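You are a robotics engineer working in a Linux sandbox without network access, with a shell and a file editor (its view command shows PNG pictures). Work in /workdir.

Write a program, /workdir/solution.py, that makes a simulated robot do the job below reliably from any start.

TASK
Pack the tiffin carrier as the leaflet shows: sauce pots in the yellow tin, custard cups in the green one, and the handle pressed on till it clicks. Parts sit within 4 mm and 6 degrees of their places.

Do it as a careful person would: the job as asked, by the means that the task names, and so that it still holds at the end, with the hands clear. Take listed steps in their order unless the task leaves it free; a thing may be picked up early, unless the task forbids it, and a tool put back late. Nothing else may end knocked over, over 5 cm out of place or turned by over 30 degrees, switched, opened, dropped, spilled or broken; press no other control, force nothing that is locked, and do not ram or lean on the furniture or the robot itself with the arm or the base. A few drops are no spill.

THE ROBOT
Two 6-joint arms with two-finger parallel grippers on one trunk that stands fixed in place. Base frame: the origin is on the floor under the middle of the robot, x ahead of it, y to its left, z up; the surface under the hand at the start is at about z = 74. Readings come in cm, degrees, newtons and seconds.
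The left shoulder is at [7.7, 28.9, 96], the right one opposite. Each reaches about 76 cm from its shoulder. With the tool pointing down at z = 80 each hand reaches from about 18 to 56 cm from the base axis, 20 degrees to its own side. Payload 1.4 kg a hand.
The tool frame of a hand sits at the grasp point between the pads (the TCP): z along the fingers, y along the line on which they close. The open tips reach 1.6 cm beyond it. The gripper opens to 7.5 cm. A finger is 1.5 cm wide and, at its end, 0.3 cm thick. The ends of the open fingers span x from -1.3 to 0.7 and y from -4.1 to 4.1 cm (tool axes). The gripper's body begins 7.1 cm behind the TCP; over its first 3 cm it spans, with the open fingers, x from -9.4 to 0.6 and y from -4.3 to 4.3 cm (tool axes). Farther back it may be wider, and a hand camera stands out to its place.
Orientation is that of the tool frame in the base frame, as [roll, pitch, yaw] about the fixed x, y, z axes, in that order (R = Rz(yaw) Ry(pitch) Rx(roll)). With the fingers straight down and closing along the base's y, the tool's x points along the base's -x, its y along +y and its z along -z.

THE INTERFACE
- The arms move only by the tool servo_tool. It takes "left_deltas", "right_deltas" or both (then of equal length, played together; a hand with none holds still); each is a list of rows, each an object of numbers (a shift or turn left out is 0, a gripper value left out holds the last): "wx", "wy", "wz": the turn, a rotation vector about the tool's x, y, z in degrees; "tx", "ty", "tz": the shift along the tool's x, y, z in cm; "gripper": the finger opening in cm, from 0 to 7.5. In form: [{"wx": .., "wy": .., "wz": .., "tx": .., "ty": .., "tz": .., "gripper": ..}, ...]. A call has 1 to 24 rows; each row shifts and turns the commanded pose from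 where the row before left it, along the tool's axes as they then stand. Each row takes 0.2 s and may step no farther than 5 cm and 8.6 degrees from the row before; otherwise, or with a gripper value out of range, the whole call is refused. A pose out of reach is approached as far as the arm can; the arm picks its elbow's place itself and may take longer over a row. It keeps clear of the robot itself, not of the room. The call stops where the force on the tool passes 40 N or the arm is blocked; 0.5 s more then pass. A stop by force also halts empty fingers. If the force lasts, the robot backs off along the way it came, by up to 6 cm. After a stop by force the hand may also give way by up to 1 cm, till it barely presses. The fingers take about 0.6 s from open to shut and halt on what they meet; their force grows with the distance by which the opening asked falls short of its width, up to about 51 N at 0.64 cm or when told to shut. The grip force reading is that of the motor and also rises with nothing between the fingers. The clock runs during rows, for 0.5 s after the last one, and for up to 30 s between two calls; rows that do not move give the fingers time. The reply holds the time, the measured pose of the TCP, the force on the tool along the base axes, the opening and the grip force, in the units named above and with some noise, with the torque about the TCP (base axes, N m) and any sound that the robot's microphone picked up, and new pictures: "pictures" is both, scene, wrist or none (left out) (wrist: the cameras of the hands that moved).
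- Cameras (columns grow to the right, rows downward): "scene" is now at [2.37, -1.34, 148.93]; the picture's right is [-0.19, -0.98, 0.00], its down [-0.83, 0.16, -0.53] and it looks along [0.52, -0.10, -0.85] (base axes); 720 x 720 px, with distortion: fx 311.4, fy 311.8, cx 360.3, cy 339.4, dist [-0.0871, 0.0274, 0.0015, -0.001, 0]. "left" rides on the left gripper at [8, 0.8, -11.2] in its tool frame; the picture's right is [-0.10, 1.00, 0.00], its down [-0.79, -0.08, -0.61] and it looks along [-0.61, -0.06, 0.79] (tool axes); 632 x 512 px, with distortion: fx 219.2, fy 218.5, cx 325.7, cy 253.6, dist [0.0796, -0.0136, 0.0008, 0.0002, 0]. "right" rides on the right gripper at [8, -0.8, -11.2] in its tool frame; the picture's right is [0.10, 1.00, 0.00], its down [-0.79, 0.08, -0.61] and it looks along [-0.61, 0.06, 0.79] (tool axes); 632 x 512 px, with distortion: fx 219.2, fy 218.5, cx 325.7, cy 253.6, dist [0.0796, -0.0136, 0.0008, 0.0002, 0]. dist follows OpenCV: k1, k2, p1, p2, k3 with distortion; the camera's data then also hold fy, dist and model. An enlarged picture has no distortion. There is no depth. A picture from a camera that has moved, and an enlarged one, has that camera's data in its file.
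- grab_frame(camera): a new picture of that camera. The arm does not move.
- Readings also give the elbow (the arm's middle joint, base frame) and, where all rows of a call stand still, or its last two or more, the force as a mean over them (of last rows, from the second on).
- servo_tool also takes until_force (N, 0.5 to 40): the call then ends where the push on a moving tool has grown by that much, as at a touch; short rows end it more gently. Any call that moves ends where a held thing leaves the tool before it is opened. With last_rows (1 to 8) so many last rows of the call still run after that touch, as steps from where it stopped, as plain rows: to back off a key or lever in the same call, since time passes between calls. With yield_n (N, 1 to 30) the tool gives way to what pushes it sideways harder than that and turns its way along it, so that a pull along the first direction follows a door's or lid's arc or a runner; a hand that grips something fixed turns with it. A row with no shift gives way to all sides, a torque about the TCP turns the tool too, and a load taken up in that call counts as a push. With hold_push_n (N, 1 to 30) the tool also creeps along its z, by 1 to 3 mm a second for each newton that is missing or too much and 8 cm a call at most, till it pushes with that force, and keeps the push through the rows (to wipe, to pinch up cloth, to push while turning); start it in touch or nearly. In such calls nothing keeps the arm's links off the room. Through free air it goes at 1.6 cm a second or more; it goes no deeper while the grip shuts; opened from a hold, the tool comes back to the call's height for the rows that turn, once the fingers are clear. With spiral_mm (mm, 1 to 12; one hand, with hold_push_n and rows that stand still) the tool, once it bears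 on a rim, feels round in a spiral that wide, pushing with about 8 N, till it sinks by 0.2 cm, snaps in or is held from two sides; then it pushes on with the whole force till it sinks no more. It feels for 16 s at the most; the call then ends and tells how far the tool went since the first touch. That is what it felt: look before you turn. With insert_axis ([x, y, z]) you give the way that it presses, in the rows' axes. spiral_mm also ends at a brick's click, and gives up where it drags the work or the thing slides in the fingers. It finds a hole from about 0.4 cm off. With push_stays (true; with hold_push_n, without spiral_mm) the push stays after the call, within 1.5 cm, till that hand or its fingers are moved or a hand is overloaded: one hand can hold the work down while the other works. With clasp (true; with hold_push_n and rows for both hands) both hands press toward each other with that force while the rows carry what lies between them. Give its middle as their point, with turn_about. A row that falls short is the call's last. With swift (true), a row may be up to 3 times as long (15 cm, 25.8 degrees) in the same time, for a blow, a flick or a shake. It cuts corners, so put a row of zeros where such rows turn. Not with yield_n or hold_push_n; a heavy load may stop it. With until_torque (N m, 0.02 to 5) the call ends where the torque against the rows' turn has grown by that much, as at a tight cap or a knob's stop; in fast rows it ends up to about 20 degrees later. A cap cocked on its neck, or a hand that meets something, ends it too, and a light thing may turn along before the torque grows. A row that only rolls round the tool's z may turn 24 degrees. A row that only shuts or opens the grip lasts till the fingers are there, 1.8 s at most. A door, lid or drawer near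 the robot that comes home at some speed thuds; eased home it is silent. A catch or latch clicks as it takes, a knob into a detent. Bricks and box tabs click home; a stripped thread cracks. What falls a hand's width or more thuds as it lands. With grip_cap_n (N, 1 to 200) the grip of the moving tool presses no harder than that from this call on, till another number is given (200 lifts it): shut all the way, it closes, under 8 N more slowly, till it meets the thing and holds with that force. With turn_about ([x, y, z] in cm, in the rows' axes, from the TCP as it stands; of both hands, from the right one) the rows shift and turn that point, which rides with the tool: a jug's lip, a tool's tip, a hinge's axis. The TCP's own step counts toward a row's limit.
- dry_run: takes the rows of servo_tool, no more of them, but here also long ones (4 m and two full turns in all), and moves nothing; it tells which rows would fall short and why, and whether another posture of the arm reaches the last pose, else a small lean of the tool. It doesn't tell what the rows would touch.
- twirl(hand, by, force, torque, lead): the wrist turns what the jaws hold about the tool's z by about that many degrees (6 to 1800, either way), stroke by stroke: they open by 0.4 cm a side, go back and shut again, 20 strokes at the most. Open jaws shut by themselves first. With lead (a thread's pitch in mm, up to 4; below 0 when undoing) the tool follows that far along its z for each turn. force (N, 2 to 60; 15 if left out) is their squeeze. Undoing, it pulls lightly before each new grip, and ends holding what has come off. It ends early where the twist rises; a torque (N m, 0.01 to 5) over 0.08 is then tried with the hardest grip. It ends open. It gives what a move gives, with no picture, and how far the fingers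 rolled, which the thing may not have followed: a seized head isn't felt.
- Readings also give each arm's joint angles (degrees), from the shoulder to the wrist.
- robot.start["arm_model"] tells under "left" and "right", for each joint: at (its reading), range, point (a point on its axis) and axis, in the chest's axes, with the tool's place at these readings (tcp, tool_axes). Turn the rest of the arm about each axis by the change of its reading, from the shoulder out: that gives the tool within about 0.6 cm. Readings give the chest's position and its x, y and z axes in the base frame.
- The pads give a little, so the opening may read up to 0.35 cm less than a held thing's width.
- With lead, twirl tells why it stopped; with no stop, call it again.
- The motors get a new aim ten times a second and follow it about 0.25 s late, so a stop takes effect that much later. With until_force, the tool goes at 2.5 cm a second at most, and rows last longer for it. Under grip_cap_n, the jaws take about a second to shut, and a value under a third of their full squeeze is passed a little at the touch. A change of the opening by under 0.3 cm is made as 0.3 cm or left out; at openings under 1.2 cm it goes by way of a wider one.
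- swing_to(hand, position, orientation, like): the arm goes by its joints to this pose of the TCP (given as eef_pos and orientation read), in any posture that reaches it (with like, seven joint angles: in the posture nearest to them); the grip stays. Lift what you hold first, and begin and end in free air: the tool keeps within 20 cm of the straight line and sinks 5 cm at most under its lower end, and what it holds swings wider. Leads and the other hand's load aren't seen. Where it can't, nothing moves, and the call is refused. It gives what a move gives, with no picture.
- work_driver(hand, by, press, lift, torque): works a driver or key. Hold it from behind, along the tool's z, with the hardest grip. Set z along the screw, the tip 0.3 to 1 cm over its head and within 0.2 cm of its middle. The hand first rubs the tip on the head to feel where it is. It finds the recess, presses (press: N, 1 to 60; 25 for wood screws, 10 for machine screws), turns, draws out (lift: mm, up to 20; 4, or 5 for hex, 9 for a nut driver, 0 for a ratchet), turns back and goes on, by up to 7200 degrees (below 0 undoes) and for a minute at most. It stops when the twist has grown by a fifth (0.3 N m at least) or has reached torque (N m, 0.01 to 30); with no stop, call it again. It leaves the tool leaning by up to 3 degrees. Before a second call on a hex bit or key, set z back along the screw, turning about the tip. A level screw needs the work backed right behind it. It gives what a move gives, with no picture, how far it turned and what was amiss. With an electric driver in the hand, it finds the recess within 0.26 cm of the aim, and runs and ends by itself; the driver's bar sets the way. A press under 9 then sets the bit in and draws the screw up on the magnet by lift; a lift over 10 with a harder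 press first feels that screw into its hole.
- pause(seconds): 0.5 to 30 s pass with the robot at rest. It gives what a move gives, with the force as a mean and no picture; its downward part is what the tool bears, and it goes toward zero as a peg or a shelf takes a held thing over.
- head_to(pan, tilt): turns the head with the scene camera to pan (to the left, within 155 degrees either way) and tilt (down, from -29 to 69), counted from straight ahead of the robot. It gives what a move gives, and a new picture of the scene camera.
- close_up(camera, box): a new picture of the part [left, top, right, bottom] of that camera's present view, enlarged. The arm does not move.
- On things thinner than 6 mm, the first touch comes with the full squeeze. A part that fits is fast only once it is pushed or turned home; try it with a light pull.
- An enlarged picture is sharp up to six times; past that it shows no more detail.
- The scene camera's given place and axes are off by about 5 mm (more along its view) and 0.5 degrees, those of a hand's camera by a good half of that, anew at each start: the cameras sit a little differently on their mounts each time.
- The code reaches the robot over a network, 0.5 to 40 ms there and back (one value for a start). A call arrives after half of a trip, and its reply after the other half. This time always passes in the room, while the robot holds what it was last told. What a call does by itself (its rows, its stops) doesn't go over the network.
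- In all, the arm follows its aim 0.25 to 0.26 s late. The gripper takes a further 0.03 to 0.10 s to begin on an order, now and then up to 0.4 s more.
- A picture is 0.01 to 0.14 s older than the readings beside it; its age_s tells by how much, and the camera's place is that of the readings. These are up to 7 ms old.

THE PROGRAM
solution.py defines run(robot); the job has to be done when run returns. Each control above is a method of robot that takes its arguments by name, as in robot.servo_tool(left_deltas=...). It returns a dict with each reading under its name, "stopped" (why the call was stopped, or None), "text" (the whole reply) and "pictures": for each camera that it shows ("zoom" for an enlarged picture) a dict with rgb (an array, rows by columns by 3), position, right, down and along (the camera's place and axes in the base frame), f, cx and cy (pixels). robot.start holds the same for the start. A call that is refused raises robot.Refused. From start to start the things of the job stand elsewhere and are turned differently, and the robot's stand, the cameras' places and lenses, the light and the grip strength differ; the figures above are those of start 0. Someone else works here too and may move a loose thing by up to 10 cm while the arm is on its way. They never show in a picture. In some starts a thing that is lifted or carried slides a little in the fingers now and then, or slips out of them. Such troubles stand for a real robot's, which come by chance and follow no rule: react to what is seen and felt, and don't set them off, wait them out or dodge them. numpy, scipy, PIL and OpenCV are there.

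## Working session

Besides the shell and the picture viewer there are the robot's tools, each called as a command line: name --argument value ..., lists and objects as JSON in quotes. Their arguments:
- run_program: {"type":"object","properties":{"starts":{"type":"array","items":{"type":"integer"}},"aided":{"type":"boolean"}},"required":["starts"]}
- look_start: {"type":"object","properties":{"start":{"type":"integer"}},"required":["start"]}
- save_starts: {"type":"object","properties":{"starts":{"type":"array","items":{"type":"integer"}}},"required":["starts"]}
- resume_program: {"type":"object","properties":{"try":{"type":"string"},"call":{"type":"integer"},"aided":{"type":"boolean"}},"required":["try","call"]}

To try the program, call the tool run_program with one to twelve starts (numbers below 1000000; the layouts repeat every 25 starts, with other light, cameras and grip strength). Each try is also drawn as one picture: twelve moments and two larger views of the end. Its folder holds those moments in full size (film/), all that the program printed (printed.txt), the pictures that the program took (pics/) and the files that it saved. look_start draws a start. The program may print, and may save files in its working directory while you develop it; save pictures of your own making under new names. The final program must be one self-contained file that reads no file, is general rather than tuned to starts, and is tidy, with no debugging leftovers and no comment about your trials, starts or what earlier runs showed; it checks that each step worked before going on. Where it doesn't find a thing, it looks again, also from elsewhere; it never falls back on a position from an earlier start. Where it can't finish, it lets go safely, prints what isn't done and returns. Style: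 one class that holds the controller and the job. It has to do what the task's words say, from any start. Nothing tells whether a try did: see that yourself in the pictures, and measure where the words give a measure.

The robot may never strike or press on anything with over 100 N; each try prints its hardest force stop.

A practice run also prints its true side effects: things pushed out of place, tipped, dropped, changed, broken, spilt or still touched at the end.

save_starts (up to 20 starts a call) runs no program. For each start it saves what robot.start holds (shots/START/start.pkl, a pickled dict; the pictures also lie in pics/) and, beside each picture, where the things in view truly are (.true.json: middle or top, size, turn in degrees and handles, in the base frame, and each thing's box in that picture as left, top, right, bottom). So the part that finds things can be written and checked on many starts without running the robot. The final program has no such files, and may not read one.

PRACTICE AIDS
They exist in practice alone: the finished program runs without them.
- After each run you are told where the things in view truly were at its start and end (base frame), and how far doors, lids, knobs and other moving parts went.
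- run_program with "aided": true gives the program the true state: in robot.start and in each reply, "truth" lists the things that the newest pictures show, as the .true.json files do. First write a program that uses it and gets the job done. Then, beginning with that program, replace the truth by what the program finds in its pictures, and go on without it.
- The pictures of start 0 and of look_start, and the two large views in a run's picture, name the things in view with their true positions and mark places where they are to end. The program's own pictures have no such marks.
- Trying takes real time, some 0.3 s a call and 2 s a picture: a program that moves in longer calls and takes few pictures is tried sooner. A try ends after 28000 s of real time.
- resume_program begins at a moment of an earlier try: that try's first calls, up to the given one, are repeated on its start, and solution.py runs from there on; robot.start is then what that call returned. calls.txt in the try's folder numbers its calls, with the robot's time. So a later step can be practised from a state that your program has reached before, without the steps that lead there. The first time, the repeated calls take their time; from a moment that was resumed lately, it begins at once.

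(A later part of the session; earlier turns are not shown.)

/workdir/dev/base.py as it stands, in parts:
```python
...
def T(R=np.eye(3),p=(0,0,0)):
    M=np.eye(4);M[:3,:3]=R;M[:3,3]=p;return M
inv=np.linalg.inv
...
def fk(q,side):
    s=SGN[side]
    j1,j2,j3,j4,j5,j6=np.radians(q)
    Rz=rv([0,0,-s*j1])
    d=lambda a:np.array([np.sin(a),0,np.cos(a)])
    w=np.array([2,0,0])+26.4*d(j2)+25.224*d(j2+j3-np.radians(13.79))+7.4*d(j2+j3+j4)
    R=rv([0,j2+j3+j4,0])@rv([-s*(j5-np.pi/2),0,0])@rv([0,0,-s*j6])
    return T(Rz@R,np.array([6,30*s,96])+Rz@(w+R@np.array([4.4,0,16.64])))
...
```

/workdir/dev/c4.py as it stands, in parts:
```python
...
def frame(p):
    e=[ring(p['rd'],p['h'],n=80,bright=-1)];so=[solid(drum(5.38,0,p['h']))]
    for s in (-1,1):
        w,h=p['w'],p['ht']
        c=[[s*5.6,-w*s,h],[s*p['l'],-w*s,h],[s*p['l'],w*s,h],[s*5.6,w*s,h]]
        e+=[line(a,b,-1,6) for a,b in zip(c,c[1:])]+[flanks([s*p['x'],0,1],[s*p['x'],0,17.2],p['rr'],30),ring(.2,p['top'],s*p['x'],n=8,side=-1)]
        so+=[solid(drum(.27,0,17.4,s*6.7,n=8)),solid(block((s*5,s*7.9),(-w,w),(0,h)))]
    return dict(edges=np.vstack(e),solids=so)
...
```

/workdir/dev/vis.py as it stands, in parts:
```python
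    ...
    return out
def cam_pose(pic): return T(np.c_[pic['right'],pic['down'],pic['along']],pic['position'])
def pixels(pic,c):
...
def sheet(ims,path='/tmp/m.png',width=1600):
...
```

View /tmp/m.png

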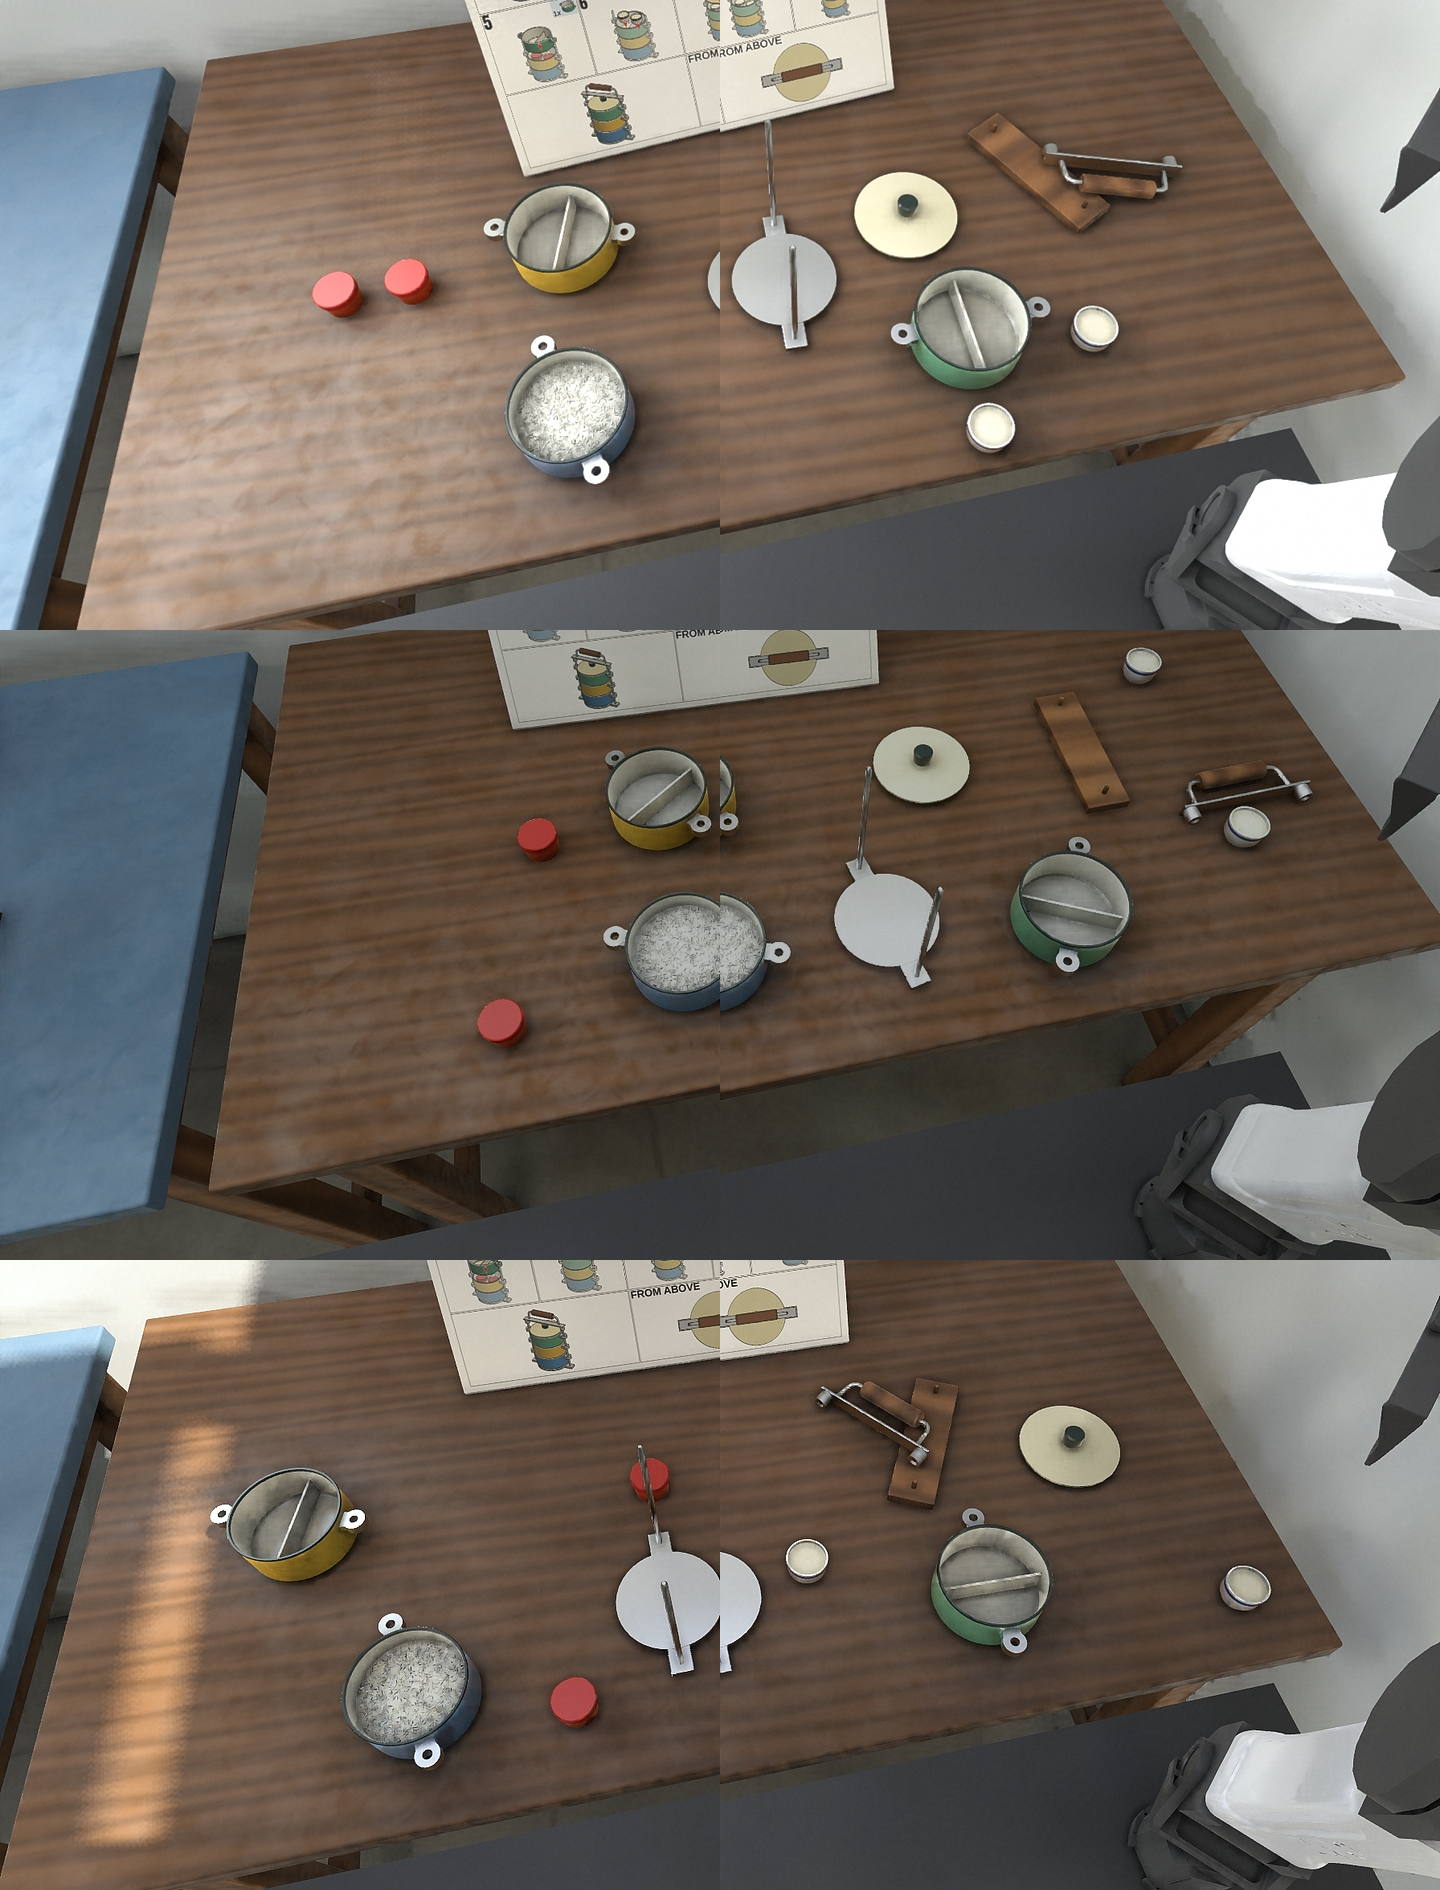

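```bash
mkdir -p /workdir/src; cd /workdir
cat > build.sh <<'E'
#!/bin/sh
cd /workdir; cat src/[0-9]*.py > tiffin.py
E
chmod +x build.sh
cat > src/1_geometry.py <<'E'
"""Packs the tiffin carrier in the leaflet's order and presses its handle on.

Lengths are in cm and angles in degrees. A pose is a 4 x 4 matrix. A part's own frame lies in the middle
of its underside, with z up and x along the line of the rods. The world is what the scene camera sees;
the hands' errors against it are estimated from the pictures as the job goes on.
"""
import itertools
import math

import cv2
import numpy as np
from numpy.linalg import inv, norm
from scipy.spatial import ConvexHull
from scipy.spatial.transform import Rotation

X, Y, Z = np.eye(3)

SIDE = {"left": 1, "right": -1}
UPPER_ARM, FOREARM, ELBOW_BEND, WRIST = 26.4, 25.224, 13.79, 7.4
TCP_FROM_WRIST = np.array([4.4, 0.0, 16.64])
JOINT_MIN = np.array([-100.0, -80.0, 26.0, -88.0, 15.0, -118.0])
JOINT_MAX = np.array([100.0, 110.0, 165.0, 88.0, 165.0, 118.0])
PARKED = np.array([-45.0, -14.0, 94.0, 82.0, 90.0, 0.0])

ROD_X, ROD_TOP, FRAME_FLOOR = 6.8, 17.7, 0.5
TIN_PITCH, TIN_FLOOR, TIN_RIM, LUG_BOTTOM = 4.5, 0.8, 5.0, 3.2
SLOT_X = 2.65
GRIP_Z, GRIP_RADIUS = 4.8, 1.0
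TINS = ("blue tin", "yellow tin", "green tin")
KIND = {"frame": "frame", "blue tin": "rice tin", "yellow tin": "tin", "first pot": "pot", "second pot": "pot",
        "green tin": "tin", "first cup": "cup", "second cup": "cup", "lid": "lid", "handle": "handle",
        "peg board": "board"}


# ---------------------------------------------------------------- poses and the arms' geometry

def unit(v):
    return v / norm(v, axis=-1, keepdims=True)


def pose(rotation, position=(0, 0, 0)):
    m = np.eye(4)
    m[:3, :3], m[:3, 3] = rotation, position
    return m


def shift(v):
    return pose(np.eye(3), v)


def turn(axis, degrees):
    return pose(cv2.Rodrigues(axis * math.radians(degrees))[0])


def apply(m, points):
    return points @ m[:3, :3].T + m[:3, 3]


def change(a, b, point=np.zeros(3)):
    """Shift of a body's point and turn of the body, in world axes, from pose a to pose b."""
    spin = Rotation.from_matrix(b[:3, :3] @ a[:3, :3].T).as_rotvec(degrees=True)
    return np.r_[apply(b, point) - apply(a, point), spin]


def changed(a, step, point=np.zeros(3)):
    """The pose that lies this change away from a."""
    pivot = apply(a, point)
    return shift(pivot + step[:3]) @ turn(step[3:], 1) @ shift(-pivot) @ a


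def yaw(m):
    return math.degrees(math.atan2(m[1, 0], m[0, 0]))


def lean(m):
    return math.degrees(math.acos(min(1.0, max(-1.0, m[2, 2]))))


def shoulder(hand):
    return np.array([6.0, 30.0 * SIDE[hand], 96.0])


def forward(hand, q):
    """The tool's pose at the joint angles q."""
    side = SIDE[hand]
    angles = np.radians([q[1], q[1] + q[2] - ELBOW_BEND, q[1] + q[2] + q[3]])
    links = np.array([UPPER_ARM, FOREARM, WRIST])
    wrist = [2 + links @ np.sin(angles), 0, links @ np.cos(angles)]
    return (shift(shoulder(hand)) @ turn(Z, -side * q[0]) @ shift(wrist) @ turn(Y, q[1] + q[2] + q[3])
            @ turn(X, side * (90 - q[4])) @ turn(Z, -side * q[5]) @ shift(TCP_FROM_WRIST))


def backward(hand, tool):
    """The elbow-up joint angles for a tool pose, regardless of their limits; None where it is out of reach."""
    side = SIDE[hand]
    x, y, z = apply(tool, -TCP_FROM_WRIST) - shoulder(hand)
    azimuth = math.degrees(math.atan2(y, x))
    r = turn(Z, -azimuth) @ tool
    pitch = math.atan2(r[0, 2], r[2, 2]) % (2 * math.pi)
    out, up = math.hypot(x, y) - 2 - WRIST * math.sin(pitch), z - WRIST * math.cos(pitch)
    cosine = (out ** 2 + up ** 2 - UPPER_ARM ** 2 - FOREARM ** 2) / (2 * UPPER_ARM * FOREARM)
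    if abs(cosine) > 1:
        return None
    elbow = math.acos(cosine)
    upper = math.atan2(out, up) - math.atan2(FOREARM * math.sin(elbow), UPPER_ARM + FOREARM * cosine)
    upper, elbow, pitch, swing, roll = np.degrees(
        [upper, elbow, pitch, math.asin(np.clip(-r[1, 2], -1, 1)), math.atan2(r[1, 0], r[1, 1])])
    elbow += ELBOW_BEND
    return np.array([-side * azimuth, upper, elbow, pitch - upper - elbow, 90 - side * swing, -side * roll])


def dead_band(q):
    """How far a joint's aim has to be turned back before friction lets the joint follow."""
    return np.array([0.7, 1.6 + 0.9 * math.sin(math.radians(q[1])), 2.0, 1.85, 1.3, 1.0])


E
cat > src/2_shapes.py <<'E'
# ---------------------------------------------------------------- models of the parts and of the hand
# An edge sample is a row of: point (3), tangent (3), radius of the rod whose outline it is, contrast
# (-1: brighter inside, 1: darker inside, 0: either) and where it shows (1: near side, -1: far side, 0: both).

def ring(radius, z, count, x=0.0, contrast=0, side=0):
    angles = (np.arange(count) + 0.5) * 2 * np.pi / count
    out = np.c_[np.cos(angles), np.sin(angles), np.zeros(count)]
    return np.c_[radius * out + [x, 0, z], np.cross(Z, out), np.tile([0, contrast, side], (count, 1))]


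def line(a, b, count, contrast=0, radius=0.0):
    a, b = np.array(a, float), np.array(b, float)
    share = (np.arange(count)[:, None] + 0.5) / count
    return np.c_[a + share * (b - a), np.tile(np.r_[unit(b - a), radius, contrast, 0], (count, 1))]


def polyline(corners, counts, contrast=0):
    return np.vstack([line(a, b, count, contrast) for a, b, count in zip(corners, corners[1:], counts)])


def flanks(a, b, radius, count, contrast=0):
    return np.vstack([line(a, b, count, contrast, radius), line(b, a, count, contrast, radius)])


def hoops(radius, heights, x=0.0, count=None):
    return np.vstack([ring(radius, z, count or int(14 * radius) + 4, x)[:, :3] for z in heights])


def lattice(xs, ys, zs):
    return np.array(list(itertools.product(xs, ys, zs)), float)


def solid(points):
    """The planes that bound the points' convex hull."""
    return np.unique(np.round(ConvexHull(points).equations, 4), axis=0)


def drum(radius, bottom, top, x=0.0):
    return solid(hoops(radius, (bottom, top), x, 24 if radius > 3 else 12))


def shape(edges, solids, cloud, symmetry=180, bowl=None):
    """edges are matched with pictures, solids and the open-topped bowl hide things, the cloud is kept clear of."""
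    cloud = np.vstack(cloud)
    centre = (cloud.min(0) + cloud.max(0)) / 2
    return {"edges": np.vstack(edges), "solids": solids, "bowl": bowl, "cloud": cloud, "centre": centre,
            "size": norm(cloud - centre, axis=1).max(), "turns": range(0, 360, symmetry)}


def tin_shape(divided):
    edges = [ring(5.23, 4.72, 70, contrast=-1, side=-1), ring(5.3, 5.02, 70, contrast=-1, side=1),
             ring(5.53, 4.87, 50, side=1), ring(5.5, 4.98, 50, side=-1), ring(5.5, 0.52, 40, side=1),
             flanks([0, 0, 0.8], [0, 0, 4.4], 5.5, 8)]
    solids, cloud = [], [hoops(5.5, (0.5, 2, 3.5, 5)), hoops(5.2, (2, 3.5, 5))]
    for s in (-1, 1):
        edges += [ring(1.1, 4.22, 24, s * ROD_X), ring(0.43, 4.22, 16, s * ROD_X, contrast=1),
                  ring(1.1, 3.24, 12, s * ROD_X, side=1)]
        solids.append(drum(1.1, 3.24, 4.22, s * ROD_X))
        cloud.append(hoops(1.1, (3.2, 4.2), s * ROD_X))
        if divided:
            edges.append(line([0.14 * s, -4.9 * s, 3.2], [0.14 * s, 4.9 * s, 3.2], 20, contrast=-1))
            cloud.append(lattice([0.14 * s], np.linspace(-5, 5, 21), (2, 3.2)))
    return shape(edges, solids, cloud, bowl=drum(5.35, 0.5, 4.87))


def frame_shape():
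    edges, solids = [ring(5.4, 0.55, 70, contrast=-1)], [drum(5.38, 0, 0.55)]
    cloud = [hoops(radius, [0.5]) for radius in (1.5, 3.5, 5.4)]
    for s in (-1, 1):
        tab = np.array([[5.6, -1.07, 0.42], [7.87, -1.07, 0.42], [7.87, 1.07, 0.42], [5.6, 1.07, 0.42]]) * [s, s, 1]
        edges += [polyline(tab, (6, 6, 6), contrast=-1), ring(0.2, 17.45, 8, s * ROD_X, side=-1),
                  flanks([s * ROD_X, 0, 1], [s * ROD_X, 0, 17.2], 0.28, 30)]
        solids.append(drum(0.25, 0, 17.4, s * ROD_X))
        cloud += [tab * [1, 1, 0], hoops(0.3, np.linspace(0.5, ROD_TOP, 36), s * ROD_X, 4)]
    return shape(edges, solids, cloud)


def pot_shape():
    edges = [ring(2.0, 2.9, 40, side=1), ring(2.1, 2.85, 40, side=-1), ring(1.81, 0.05, 40, side=1),
             ring(2.1, 2.1, 30, side=1), flanks([0, 0, 2.2], [0, 0, 2.75], 2.1, 4),
             flanks([0, 0, 0.2], [0, 0, 2], 1.87, 6)]
    return shape(edges, [drum(2.05, 2.2, 2.8), drum(1.75, 0, 2.2)], [hoops(2.1, (0, 1.5, 2.9)), hoops(1, [2.9])], 15)


def cup_shape():
    edges = [ring(2.11, 2.7, 50), ring(1.77, 0.4, 30, side=1), ring(2.07, 2.42, 36, contrast=-1, side=1),
             ring(2.07, 2.03, 36, contrast=1, side=1), flanks([0, 0, 1.2], [0, 0, 2.6], 2.05, 6)]
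    return shape(edges, [drum(1.95, 1, 2.65), drum(1.5, 0, 1)], [hoops(2.1, (0, 1.5, 2.7)), hoops(1, [2.7])], 15)


def lid_shape():
    edges = [ring(5.5, 0.87, 90, contrast=-1), ring(1.07, 2.97, 24, contrast=1, side=-1),
             ring(1.0, 1.36, 24, contrast=1, side=1), flanks([0, 0, 1.5], [0, 0, 2.9], 1.04, 6)]
    cloud = [hoops(5.5, (0, 0.9)), hoops(3.5, [1.0]), hoops(1.05, (1.5, 3.2))]
    return shape(edges, [drum(0.9, 1, 3.1), drum(5.4, 0, 0.8)], cloud, 15)


def handle_shape():
    length, width, under, over = 7.7, 0.72, 1.39, 1.67
    along = shift(Z * GRIP_Z) @ turn(Y, 90)
    edges = [flanks([-3.75, 0, GRIP_Z], [3.75, 0, GRIP_Z], GRIP_RADIUS, 14)]
    solids = [solid(lattice((-length, length), (-width, width), (under, over))),
              solid(apply(along, hoops(GRIP_RADIUS - 0.03, (-4.05, 4.05))))]
    cloud = [lattice(np.linspace(-length, length, 31), (-width, width), (under, over)),
             apply(along, hoops(GRIP_RADIUS, np.linspace(-4, 4, 13), count=12))]
    for s in (-1, 1):
        edges += [line([-length, s * width, z], [length, s * width, z], 14) for z in (under, over)]
        edges += [line([s * length, -width, z], [s * length, width, z], 3) for z in (under, over)]
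        end = ring(0.79, s * 4.05, 10)
        end[:, :3], end[:, 3:6] = apply(along, end[:, :3]), end[:, 3:6] @ along[:3, :3].T
        wire = np.array([[5.72, 0, 1.8], [5.72, 0, 3.65], [5.57, 0, 4.23], [5.15, 0, 4.65], [4.57, 0, GRIP_Z],
                         [4.1, 0, GRIP_Z]]) * [s, 1, 1]
        edges += [flanks(a, b, 0.2, count, contrast=-1) for a, b, count in zip(wire, wire[1:], (8, 2, 2, 2, 2))]
        edges += [end, ring(0.64, -0.03, 20, s * ROD_X), flanks([s * ROD_X, 0, 0.1], [s * ROD_X, 0, 1.3], 0.64, 5)]
        solids.append(drum(0.62, 0, under, s * ROD_X))
        cloud += [hoops(0.65, (0, 0.7), s * ROD_X), wire, lattice([5.72 * s], [0], (2.4, 3))]
    return shape(edges, solids, cloud)


def board_shape():
    top = np.array([[8.5, -2.5, 1], [8.5, 2.5, 1], [-8.5, 2.5, 1], [-8.5, -2.5, 1], [8.5, -2.5, 1]])
    edges = [polyline(top, (10, 30, 10, 30))]
    edges += [flanks([s * ROD_X, 0, 1.1], [s * ROD_X, 0, 2.2], 0.25, 4) for s in (-1, 1)]
    cloud = [lattice(np.linspace(-8.5, 8.5, 35), np.linspace(-2.5, 2.5, 11), [1]), top * [1, 1, 0]]
    cloud += [hoops(0.25, (1.6, 2.3), s * ROD_X) for s in (-1, 1)]
    return shape(edges, [solid(lattice((-8.5, 8.5), (-2.5, 2.5), (0, 0.95)))], cloud)


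def finger_outline(opening):
    """The edges of both fingers as the hand's camera sees them, in the tool's frame."""
    corners = np.array([[-4.47, 0.19, -2.86], [-1.63, 0, 0.29], [-0.44, 0, 1.6], [0.53, 0.03, 1.6], [0.6, 0.27, 1.6],
                        [0.62, 0.74, -1.15], [0.62, 1.79, -3.63]]) + Y * opening / 2
    edges = [polyline(corners * [1, s, 1], (14, 7, 4, 3, 10, 14)) for s in (-1, 1)]
    return shape(edges, [], [corners, corners * [1, -1, 1]])


def hand_pieces(hand, opening):
    """Corners of the convex pieces of a hand: the fingers' sections, body, wrist, camera stalk and camera."""
    sections = [(1.6, -0.44, 0.3), (-1.15, -2.9, 0.75), (-4, -6.3, 2.0), (-5, -9, 2.3), (-7.1, -9.4, 2.3)]
    layers = [lattice((back, 0.6), (opening / 2, opening / 2 + thick), [z]) for z, back, thick in sections]
    pieces = [np.vstack(pair) * [1, s, 1] for s in (-1, 1) for pair in zip(layers, layers[1:])]
    y = 0.8 * SIDE[hand]
    return pieces + [lattice((-9.4, 0.6), (-4.3, 4.3), (-10.5, -7.1)), hoops(4.2, (-28, -10.5), -4.4, 10),
                     lattice((-1, 7), (y - 0.7, y + 0.7), (-13, -11.3)),
                     lattice((6.4, 10), (y - 1.6, y + 1.6), (-13.3, -9.7))]


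def pinch(x, y, lowest, heading, tilt):
    """A tool pose with its pads over (x, y), its tips down to lowest and its fingers leaning towards heading."""
    tool = turn(Z, heading) @ turn(Y, 180 - tilt)
    pad = apply(tool, np.array([-0.15, 0, 0.8]))
    tip = apply(tool, np.array([[-0.44, 0, 1.6], [0.6, 0, 1.6]]))[:, 2].min()
    return shift([x - pad[0], y - pad[1], lowest - tip]) @ tool


def grasps(kind):
    """The ways to hold a kind of part: tool pose in the part's frame, width, opening around it, force, cost."""
    def grasp(tool, width, play, force, cost):
        return {"tool": tool, "width": width, "opening": width + 2 * play, "force": force, "cost": cost}

    def wall(lowest, cost):
        return [grasp(turn(Z, -s * 8) @ pinch(0, s * 5.35, lowest, 0, tilt), 0.3, 0.9, 200, cost + abs(tilt) / 25)
                for s in (-1, 1) for tilt in (0, 10, 20, 30, 40)]

    tilts = (-8, 0, 8, 16, 25, 35, 45, 52)
    if kind == "rice tin":
        return wall(3.7, 0)
    if kind == "tin":
        return wall(2.6, 2) + [grasp(pinch(0, 0, 1.5, 90, tilt), 0.3, 1.0, 200, abs(tilt - 15) / 25)
                               for tilt in (0, 8, 16, 25, 35, 45)]
    if kind in ("pot", "cup"):
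        lowest, force = (1.45, 15) if kind == "pot" else (1.25, 10)
        return [grasp(pinch(0, 0, lowest, 0, tilt), 4.2, 0.7, force, abs(tilt) / 25) for tilt in tilts]
    if kind == "lid":
        return [grasp(pinch(0, 0, 1.6, 0, tilt), 2.1, 1.0, 40, abs(tilt - 10) / 25) for tilt in tilts]
    if kind == "frame":
        return [grasp(pinch(ROD_X, 0, 12.5, heading, tilt), 0.6, 1.2, 200, abs(tilt - 16) / 25)
                for heading in (-90, 90) for tilt in (8, 16, 25, 35)]
    return [grasp(shift(Z * GRIP_Z) @ turn(X, roll) @ pinch(0, 0, -0.6, 0, tilt), 2.0, 0.6, 200,
                  abs(roll) / 60 + abs(tilt) / 25)
            for roll in (0, -30, 30, -60, 60, -70, 70, -80, 80, -90, 90) for tilt in (0, 15, 30, 45)]


E
cat > src/3_matching.py <<'E'
# ---------------------------------------------------------------- matching models with pictures

def picture_pose(picture):
    return pose(np.c_[picture["right"], picture["down"], picture["along"]], picture["position"])


def pixels(picture, points):
    """Where points, given in the camera's frame, show in the picture."""
    depth = np.maximum(points[..., 2], 0.1)
    x, y = points[..., 0] / depth, points[..., 1] / depth
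    if picture.get("dist") is not None:
        k1, k2, p1, p2, k3 = picture["dist"]
        r2 = x * x + y * y
        gain = 1 + r2 * (k1 + r2 * (k2 + r2 * k3))
        x, y = x * gain + 2 * p1 * x * y + p2 * (r2 + 2 * x * x), y * gain + p1 * (r2 + 2 * y * y) + 2 * p2 * x * y
    return np.stack([picture["f"] * x + picture["cx"], picture.get("fy", picture["f"]) * y + picture["cy"]], -1)


def sample(image, uv):
    uv = uv.astype(np.float32)
    return cv2.remap(image, uv[..., 0], uv[..., 1], cv2.INTER_LINEAR, borderMode=cv2.BORDER_REPLICATE)


def view_of(picture, camera):
    """An undistorted picture, smoothed for finding edges, with its camera's pose in the world."""
    image = cv2.GaussianBlur(picture["rgb"].astype(np.float32), (0, 0), 0.9)
    return {"image": image, "camera": camera, "f": picture["f"], "cx": picture["cx"], "cy": picture["cy"]}


def stitch(pictures):
    """One picture made of close-ups that were taken from the same camera pose."""
    f = pictures[0]["f"]
    lows = np.array([-np.array([p["cx"], p["cy"]]) * f / p["f"] for p in pictures])
    highs = lows + [(np.array(p["rgb"].shape[1::-1]) - 1) * f / p["f"] for p in pictures]
    size = (highs.max(0) - lows.min(0)).astype(int)
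    rgb = None
    for picture, low in zip(pictures, lows - lows.min(0)):
        warp = np.c_[np.eye(2) * f / picture["f"], low]
        border = cv2.BORDER_REPLICATE if rgb is None else cv2.BORDER_TRANSPARENT
        rgb = cv2.warpAffine(picture["rgb"], warp, tuple(size), dst=rgb, borderMode=border)
    return {"rgb": rgb, "f": f, "cx": -lows[:, 0].min(), "cy": -lows[:, 1].min()}


def hidden(points, eye, model):
    """Which points a model hides from the eye; both are given in the model's frame."""
    out = np.zeros(len(points), bool)
    way, far = unit(eye - points), norm(eye - points, axis=1)
    for planes in model["solids"] + [model["bowl"]] * (model["bowl"] is not None):
        rate = way @ planes[:, :3].T
        crossing = -(points @ planes[:, :3].T + planes[:, 3] + 0.03) / np.where(abs(rate) < 1e-9, 1e-9, rate)
        leave = np.where(rate >= 0, crossing, np.inf)
        enter = np.maximum(np.where(rate < 0, crossing, -np.inf).max(1), 0)
        hit = np.minimum(leave.min(1), far) - enter > 0.05
        if planes is model["bowl"]:
            hit &= (enter > 0) | (planes[leave.argmin(1), 2] < 0.99)
        out |= hit
    return out


def in_sight(view, points, blockers):
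    """Which world points lie inside the picture and behind none of the blockers, pairs of model and pose."""
    seen = apply(inv(view["camera"]), points)
    uv = pixels(view, seen)
    ok = (seen[:, 2] > 1) & (uv > 3).all(1) & (uv < np.array(view["image"].shape[1::-1]) - 4).all(1)
    eye = view["camera"][:3, 3]
    rays = unit(points - eye)
    for model, place in blockers:
        near = ok & (norm(np.cross(rays, apply(place, model["centre"]) - eye), axis=1) < model["size"] + 0.5)
        if near.any():
            back = inv(place)
            ok[near] = ~hidden(apply(back, points[near]), apply(back, eye), model)
    return ok


def outline(view, model, place, blockers=()):
    """The model's edge samples that show in the view: world points, pixels, normals in the picture, contrasts."""
    edges = model["edges"]
    tangents, radii = edges[:, 3:6], edges[:, 6:7]
    to_eye = apply(inv(place), view["camera"][:3, 3]) - edges[:, :3]
    across = to_eye - tangents * (to_eye * tangents).sum(1, keepdims=True)
    share = np.clip(radii / norm(across, axis=1, keepdims=True), 0, 1)
    across = unit(across)
    points = apply(place, edges[:, :3] + radii * (share * across + np.sqrt(1 - share ** 2) * np.cross(tangents, across)))
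    ok = edges[:, 8] * (np.cross(tangents, Z) * to_eye).sum(1) >= 0
    ok[ok] = in_sight(view, points[ok], [(model, place), *blockers])
    points, to_camera = points[ok], inv(view["camera"])
    uv = pixels(view, apply(to_camera, points))
    ahead = pixels(view, apply(to_camera, points + 0.01 * tangents[ok] @ place[:3, :3].T))
    return points, uv, unit(ahead - uv + 1e-9)[:, ::-1] * [-1, 1], edges[ok, 7]


def edge_strength(gradient, contrast):
    return np.where(contrast != 0, np.maximum(contrast * gradient.mean(-1), 0), np.sqrt((gradient ** 2).mean(-1)))


def nearest_edges(view, uv, normals, contrasts, reach):
    """For each sample, the offset along its normal to the likeliest edge within reach pixels, and a weight."""
    offsets = np.arange(-reach - 2, reach + 3)
    rays = uv[:, None] + offsets[:, None] * normals[:, None]
    sideways = normals[:, None, ::-1] * [1.5, -1.5]
    profile = sum(sample(view["image"], rays + s * sideways) for s in (-1, 0, 1)) / 3
    strength = edge_strength((profile[:, 2:] - profile[:, :-2]) / 2, contrasts[:, None])
    before, peak, after = strength[:, :-2], strength[:, 1:-1], strength[:, 2:]
    weight = np.where((peak >= before) & (peak > after) & (peak > 2), peak / (peak + 8), 0)
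    best = np.arange(len(uv)), (weight * np.exp(-(offsets[2:-2] / reach) ** 2)).argmax(1)
    fraction = 0.5 * (before - after)[best] / np.minimum((before - 2 * peak + after)[best], -1e-6)
    return offsets[2:-2][best[1]] + np.clip(fraction, -0.5, 0.5), weight[best]


def slide(view, model, place, radius, blockers=()):
    """Slides the model across the view, by up to radius, to where its outline meets the most edges."""
    _, uv, normals, contrasts = outline(view, model, place, blockers)
    ray = apply(inv(view["camera"]) @ place, model["centre"])
    reach = radius * view["f"] / ray[2]
    step = max(2, round(reach / 22))
    steps = np.arange(-round(reach / step), round(reach / step) + 1) * step
    if step not in view:
        view[step] = np.gradient(cv2.GaussianBlur(view["image"], (0, 0), 0.6 * step), axis=(0, 1))
    down, right = view[step]
    score = np.zeros((len(steps), len(steps)))
    for (u, v), normal, contrast in zip(np.round(uv).astype(int), normals, contrasts):
        window = np.ix_(np.clip(v + steps, 0, down.shape[0] - 1), np.clip(u + steps, 0, down.shape[1] - 1))
        strength = edge_strength(normal[0] * right[window] + normal[1] * down[window], contrast)
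        score += strength / (strength + 10 / step)
    row, column = np.unravel_index(score.argmax(), score.shape)
    moved = np.array([steps[column], steps[row], 0]) * ray[2] / view["f"]
    return shift(view["camera"][:3, :3] @ moved) @ place


def fit(view, model, guess, spread, blockers=(), reaches=(10, 7, 5, 3, 3), start=None):
    """Fits the model's edges to the view, near a guess whose six errors have the given spread.

    Returns the pose, the share of edge samples that were met and the information that the view holds on the pose.
    """
    place = guess if start is None else start
    prior = np.diag(1 / np.array(spread, float) ** 2)
    for reach in reaches:
        points, uv, normals, contrasts = outline(view, model, place, blockers)
        if len(points) < 20:
            return guess, 0.0, np.zeros((6, 6))
        offsets, weights = nearest_edges(view, uv, normals, contrasts, reach)
        seen = apply(inv(view["camera"]), points)
        slope = np.c_[normals, -(normals * seen[:, :2]).sum(1) / seen[:, 2]] * view["f"] / seen[:, 2:]
        slope = slope @ view["camera"][:3, :3].T
        jacobian = np.c_[slope, np.radians(np.cross(points - apply(place, model["centre"]), slope))]
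        pull, step = prior @ change(place, guess, model["centre"]), np.zeros(6)
        for scale in (reach / 2, reach / 4, reach / 5):
            trust = weights / (1 + ((offsets - jacobian @ step) / scale) ** 2) ** 2 / (reach / 3) ** 2
            information = jacobian.T @ (trust[:, None] * jacobian)
            step = np.linalg.solve(information + prior, jacobian.T @ (trust * offsets) + pull)
        place = changed(place, step, model["centre"])
    return place, np.mean((abs(offsets - jacobian @ step) < 1.2) & (weights > 0.2)), information


def agreement(view, model, place, blockers=()):
    """How well the model's edges lie on edges of the view, from 0 to 1, without any fitting."""
    _, uv, normals, contrasts = outline(view, model, place, blockers)
    if len(uv) < 20:
        return 0.0
    offsets, weights = nearest_edges(view, uv, normals, contrasts, 4)
    return np.mean(weights * np.exp(-(offsets / 3) ** 2))


def peaks(score, apart, count):
    """Rows and columns of the highest maxima of a score that lie apart from each other."""
    score = score.copy()
    for _ in range(count):
        row, column = np.unravel_index(score.argmax(), score.shape)
        yield row, column
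        cv2.circle(score, (int(column), int(row)), int(apart), float(score.min()), -1)


def circle_score(image, radius):
    """For each pixel, how much of a circle of this radius around it lies on edges."""
    down, across = np.gradient(cv2.GaussianBlur(image, (0, 0), 1.0), axis=(0, 1))
    score = np.zeros(image.shape[:2], np.float32)
    for angle in np.linspace(0, np.pi, 18, endpoint=False):
        c, s = math.cos(angle), math.sin(angle)
        strength = np.sqrt(((c * down + s * across) ** 2).mean(-1))
        for sign in (-1, 1):
            score += np.roll(strength / (strength + 6), (round(sign * radius * c), round(sign * radius * s)), (0, 1))
    return score


E
./build.sh; python3 - <<'E'
import sys,pickle,time; sys.path.insert(0,'/workdir'); sys.path.insert(0,'/workdir/dev')
import tiffin as t, base, numpy as np, cv2
q=np.array([10,20,80,50,70,40.])
for h in t.SIDE: print(abs(t.forward(h,q)-base.fk(q,h)).max(), t.backward(h,t.forward(h,q)))
t0=time.time()
for i in range(1000): t.backward('left',base.T(base.DOWN,[40,10,90]))
print(time.time()-t0)
from vis import sheet
ims=[]
for i in (1,7,10):
    r,zs=pickle.load(open(f'runs/011_start{i}/log.pkl','rb'))
    v=t.view_of(t.stitch(zs),t.picture_pose(zs[0]))
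    g=np.stack(np.meshgrid(np.arange(18,76,.15),np.arange(-74,56,.15),[74],indexing='ij'),-1)[:,:,0]
    top=t.sample(v['image'],t.pixels(v,t.apply(np.linalg.inv(v['camera']),g)))
    l=np.log(top+8); l-=np.median(l.reshape(-1,3),0)
    f=np.stack([128+200*(l[...,0]-l[...,1]),128+200*(l[...,1]-l[...,2]),128+100*l.mean(-1)],-1).clip(0,255).astype(np.uint8)
    for rad,n in((5.53,7),(2.16,8)):
        s=t.circle_score(top,rad/.15)
        for a,b in t.peaks(s,rad/.15,n): cv2.circle(top,(b,a),int(rad/.15),(0,255,0),1);cv2.putText(top,'%d'%s[a,b],(b,a),0,.5,(255,0,255),2)
    ims+=[top.astype(np.uint8),f]
sheet(ims,width=1800)
E
```

```text
1.1102230246251565e-16 [10. 20. 80. 50. 70. 40.]
1.1102230246251565e-16 [10. 20. 80. 50. 70. 40.]
0.022380352020263672
```

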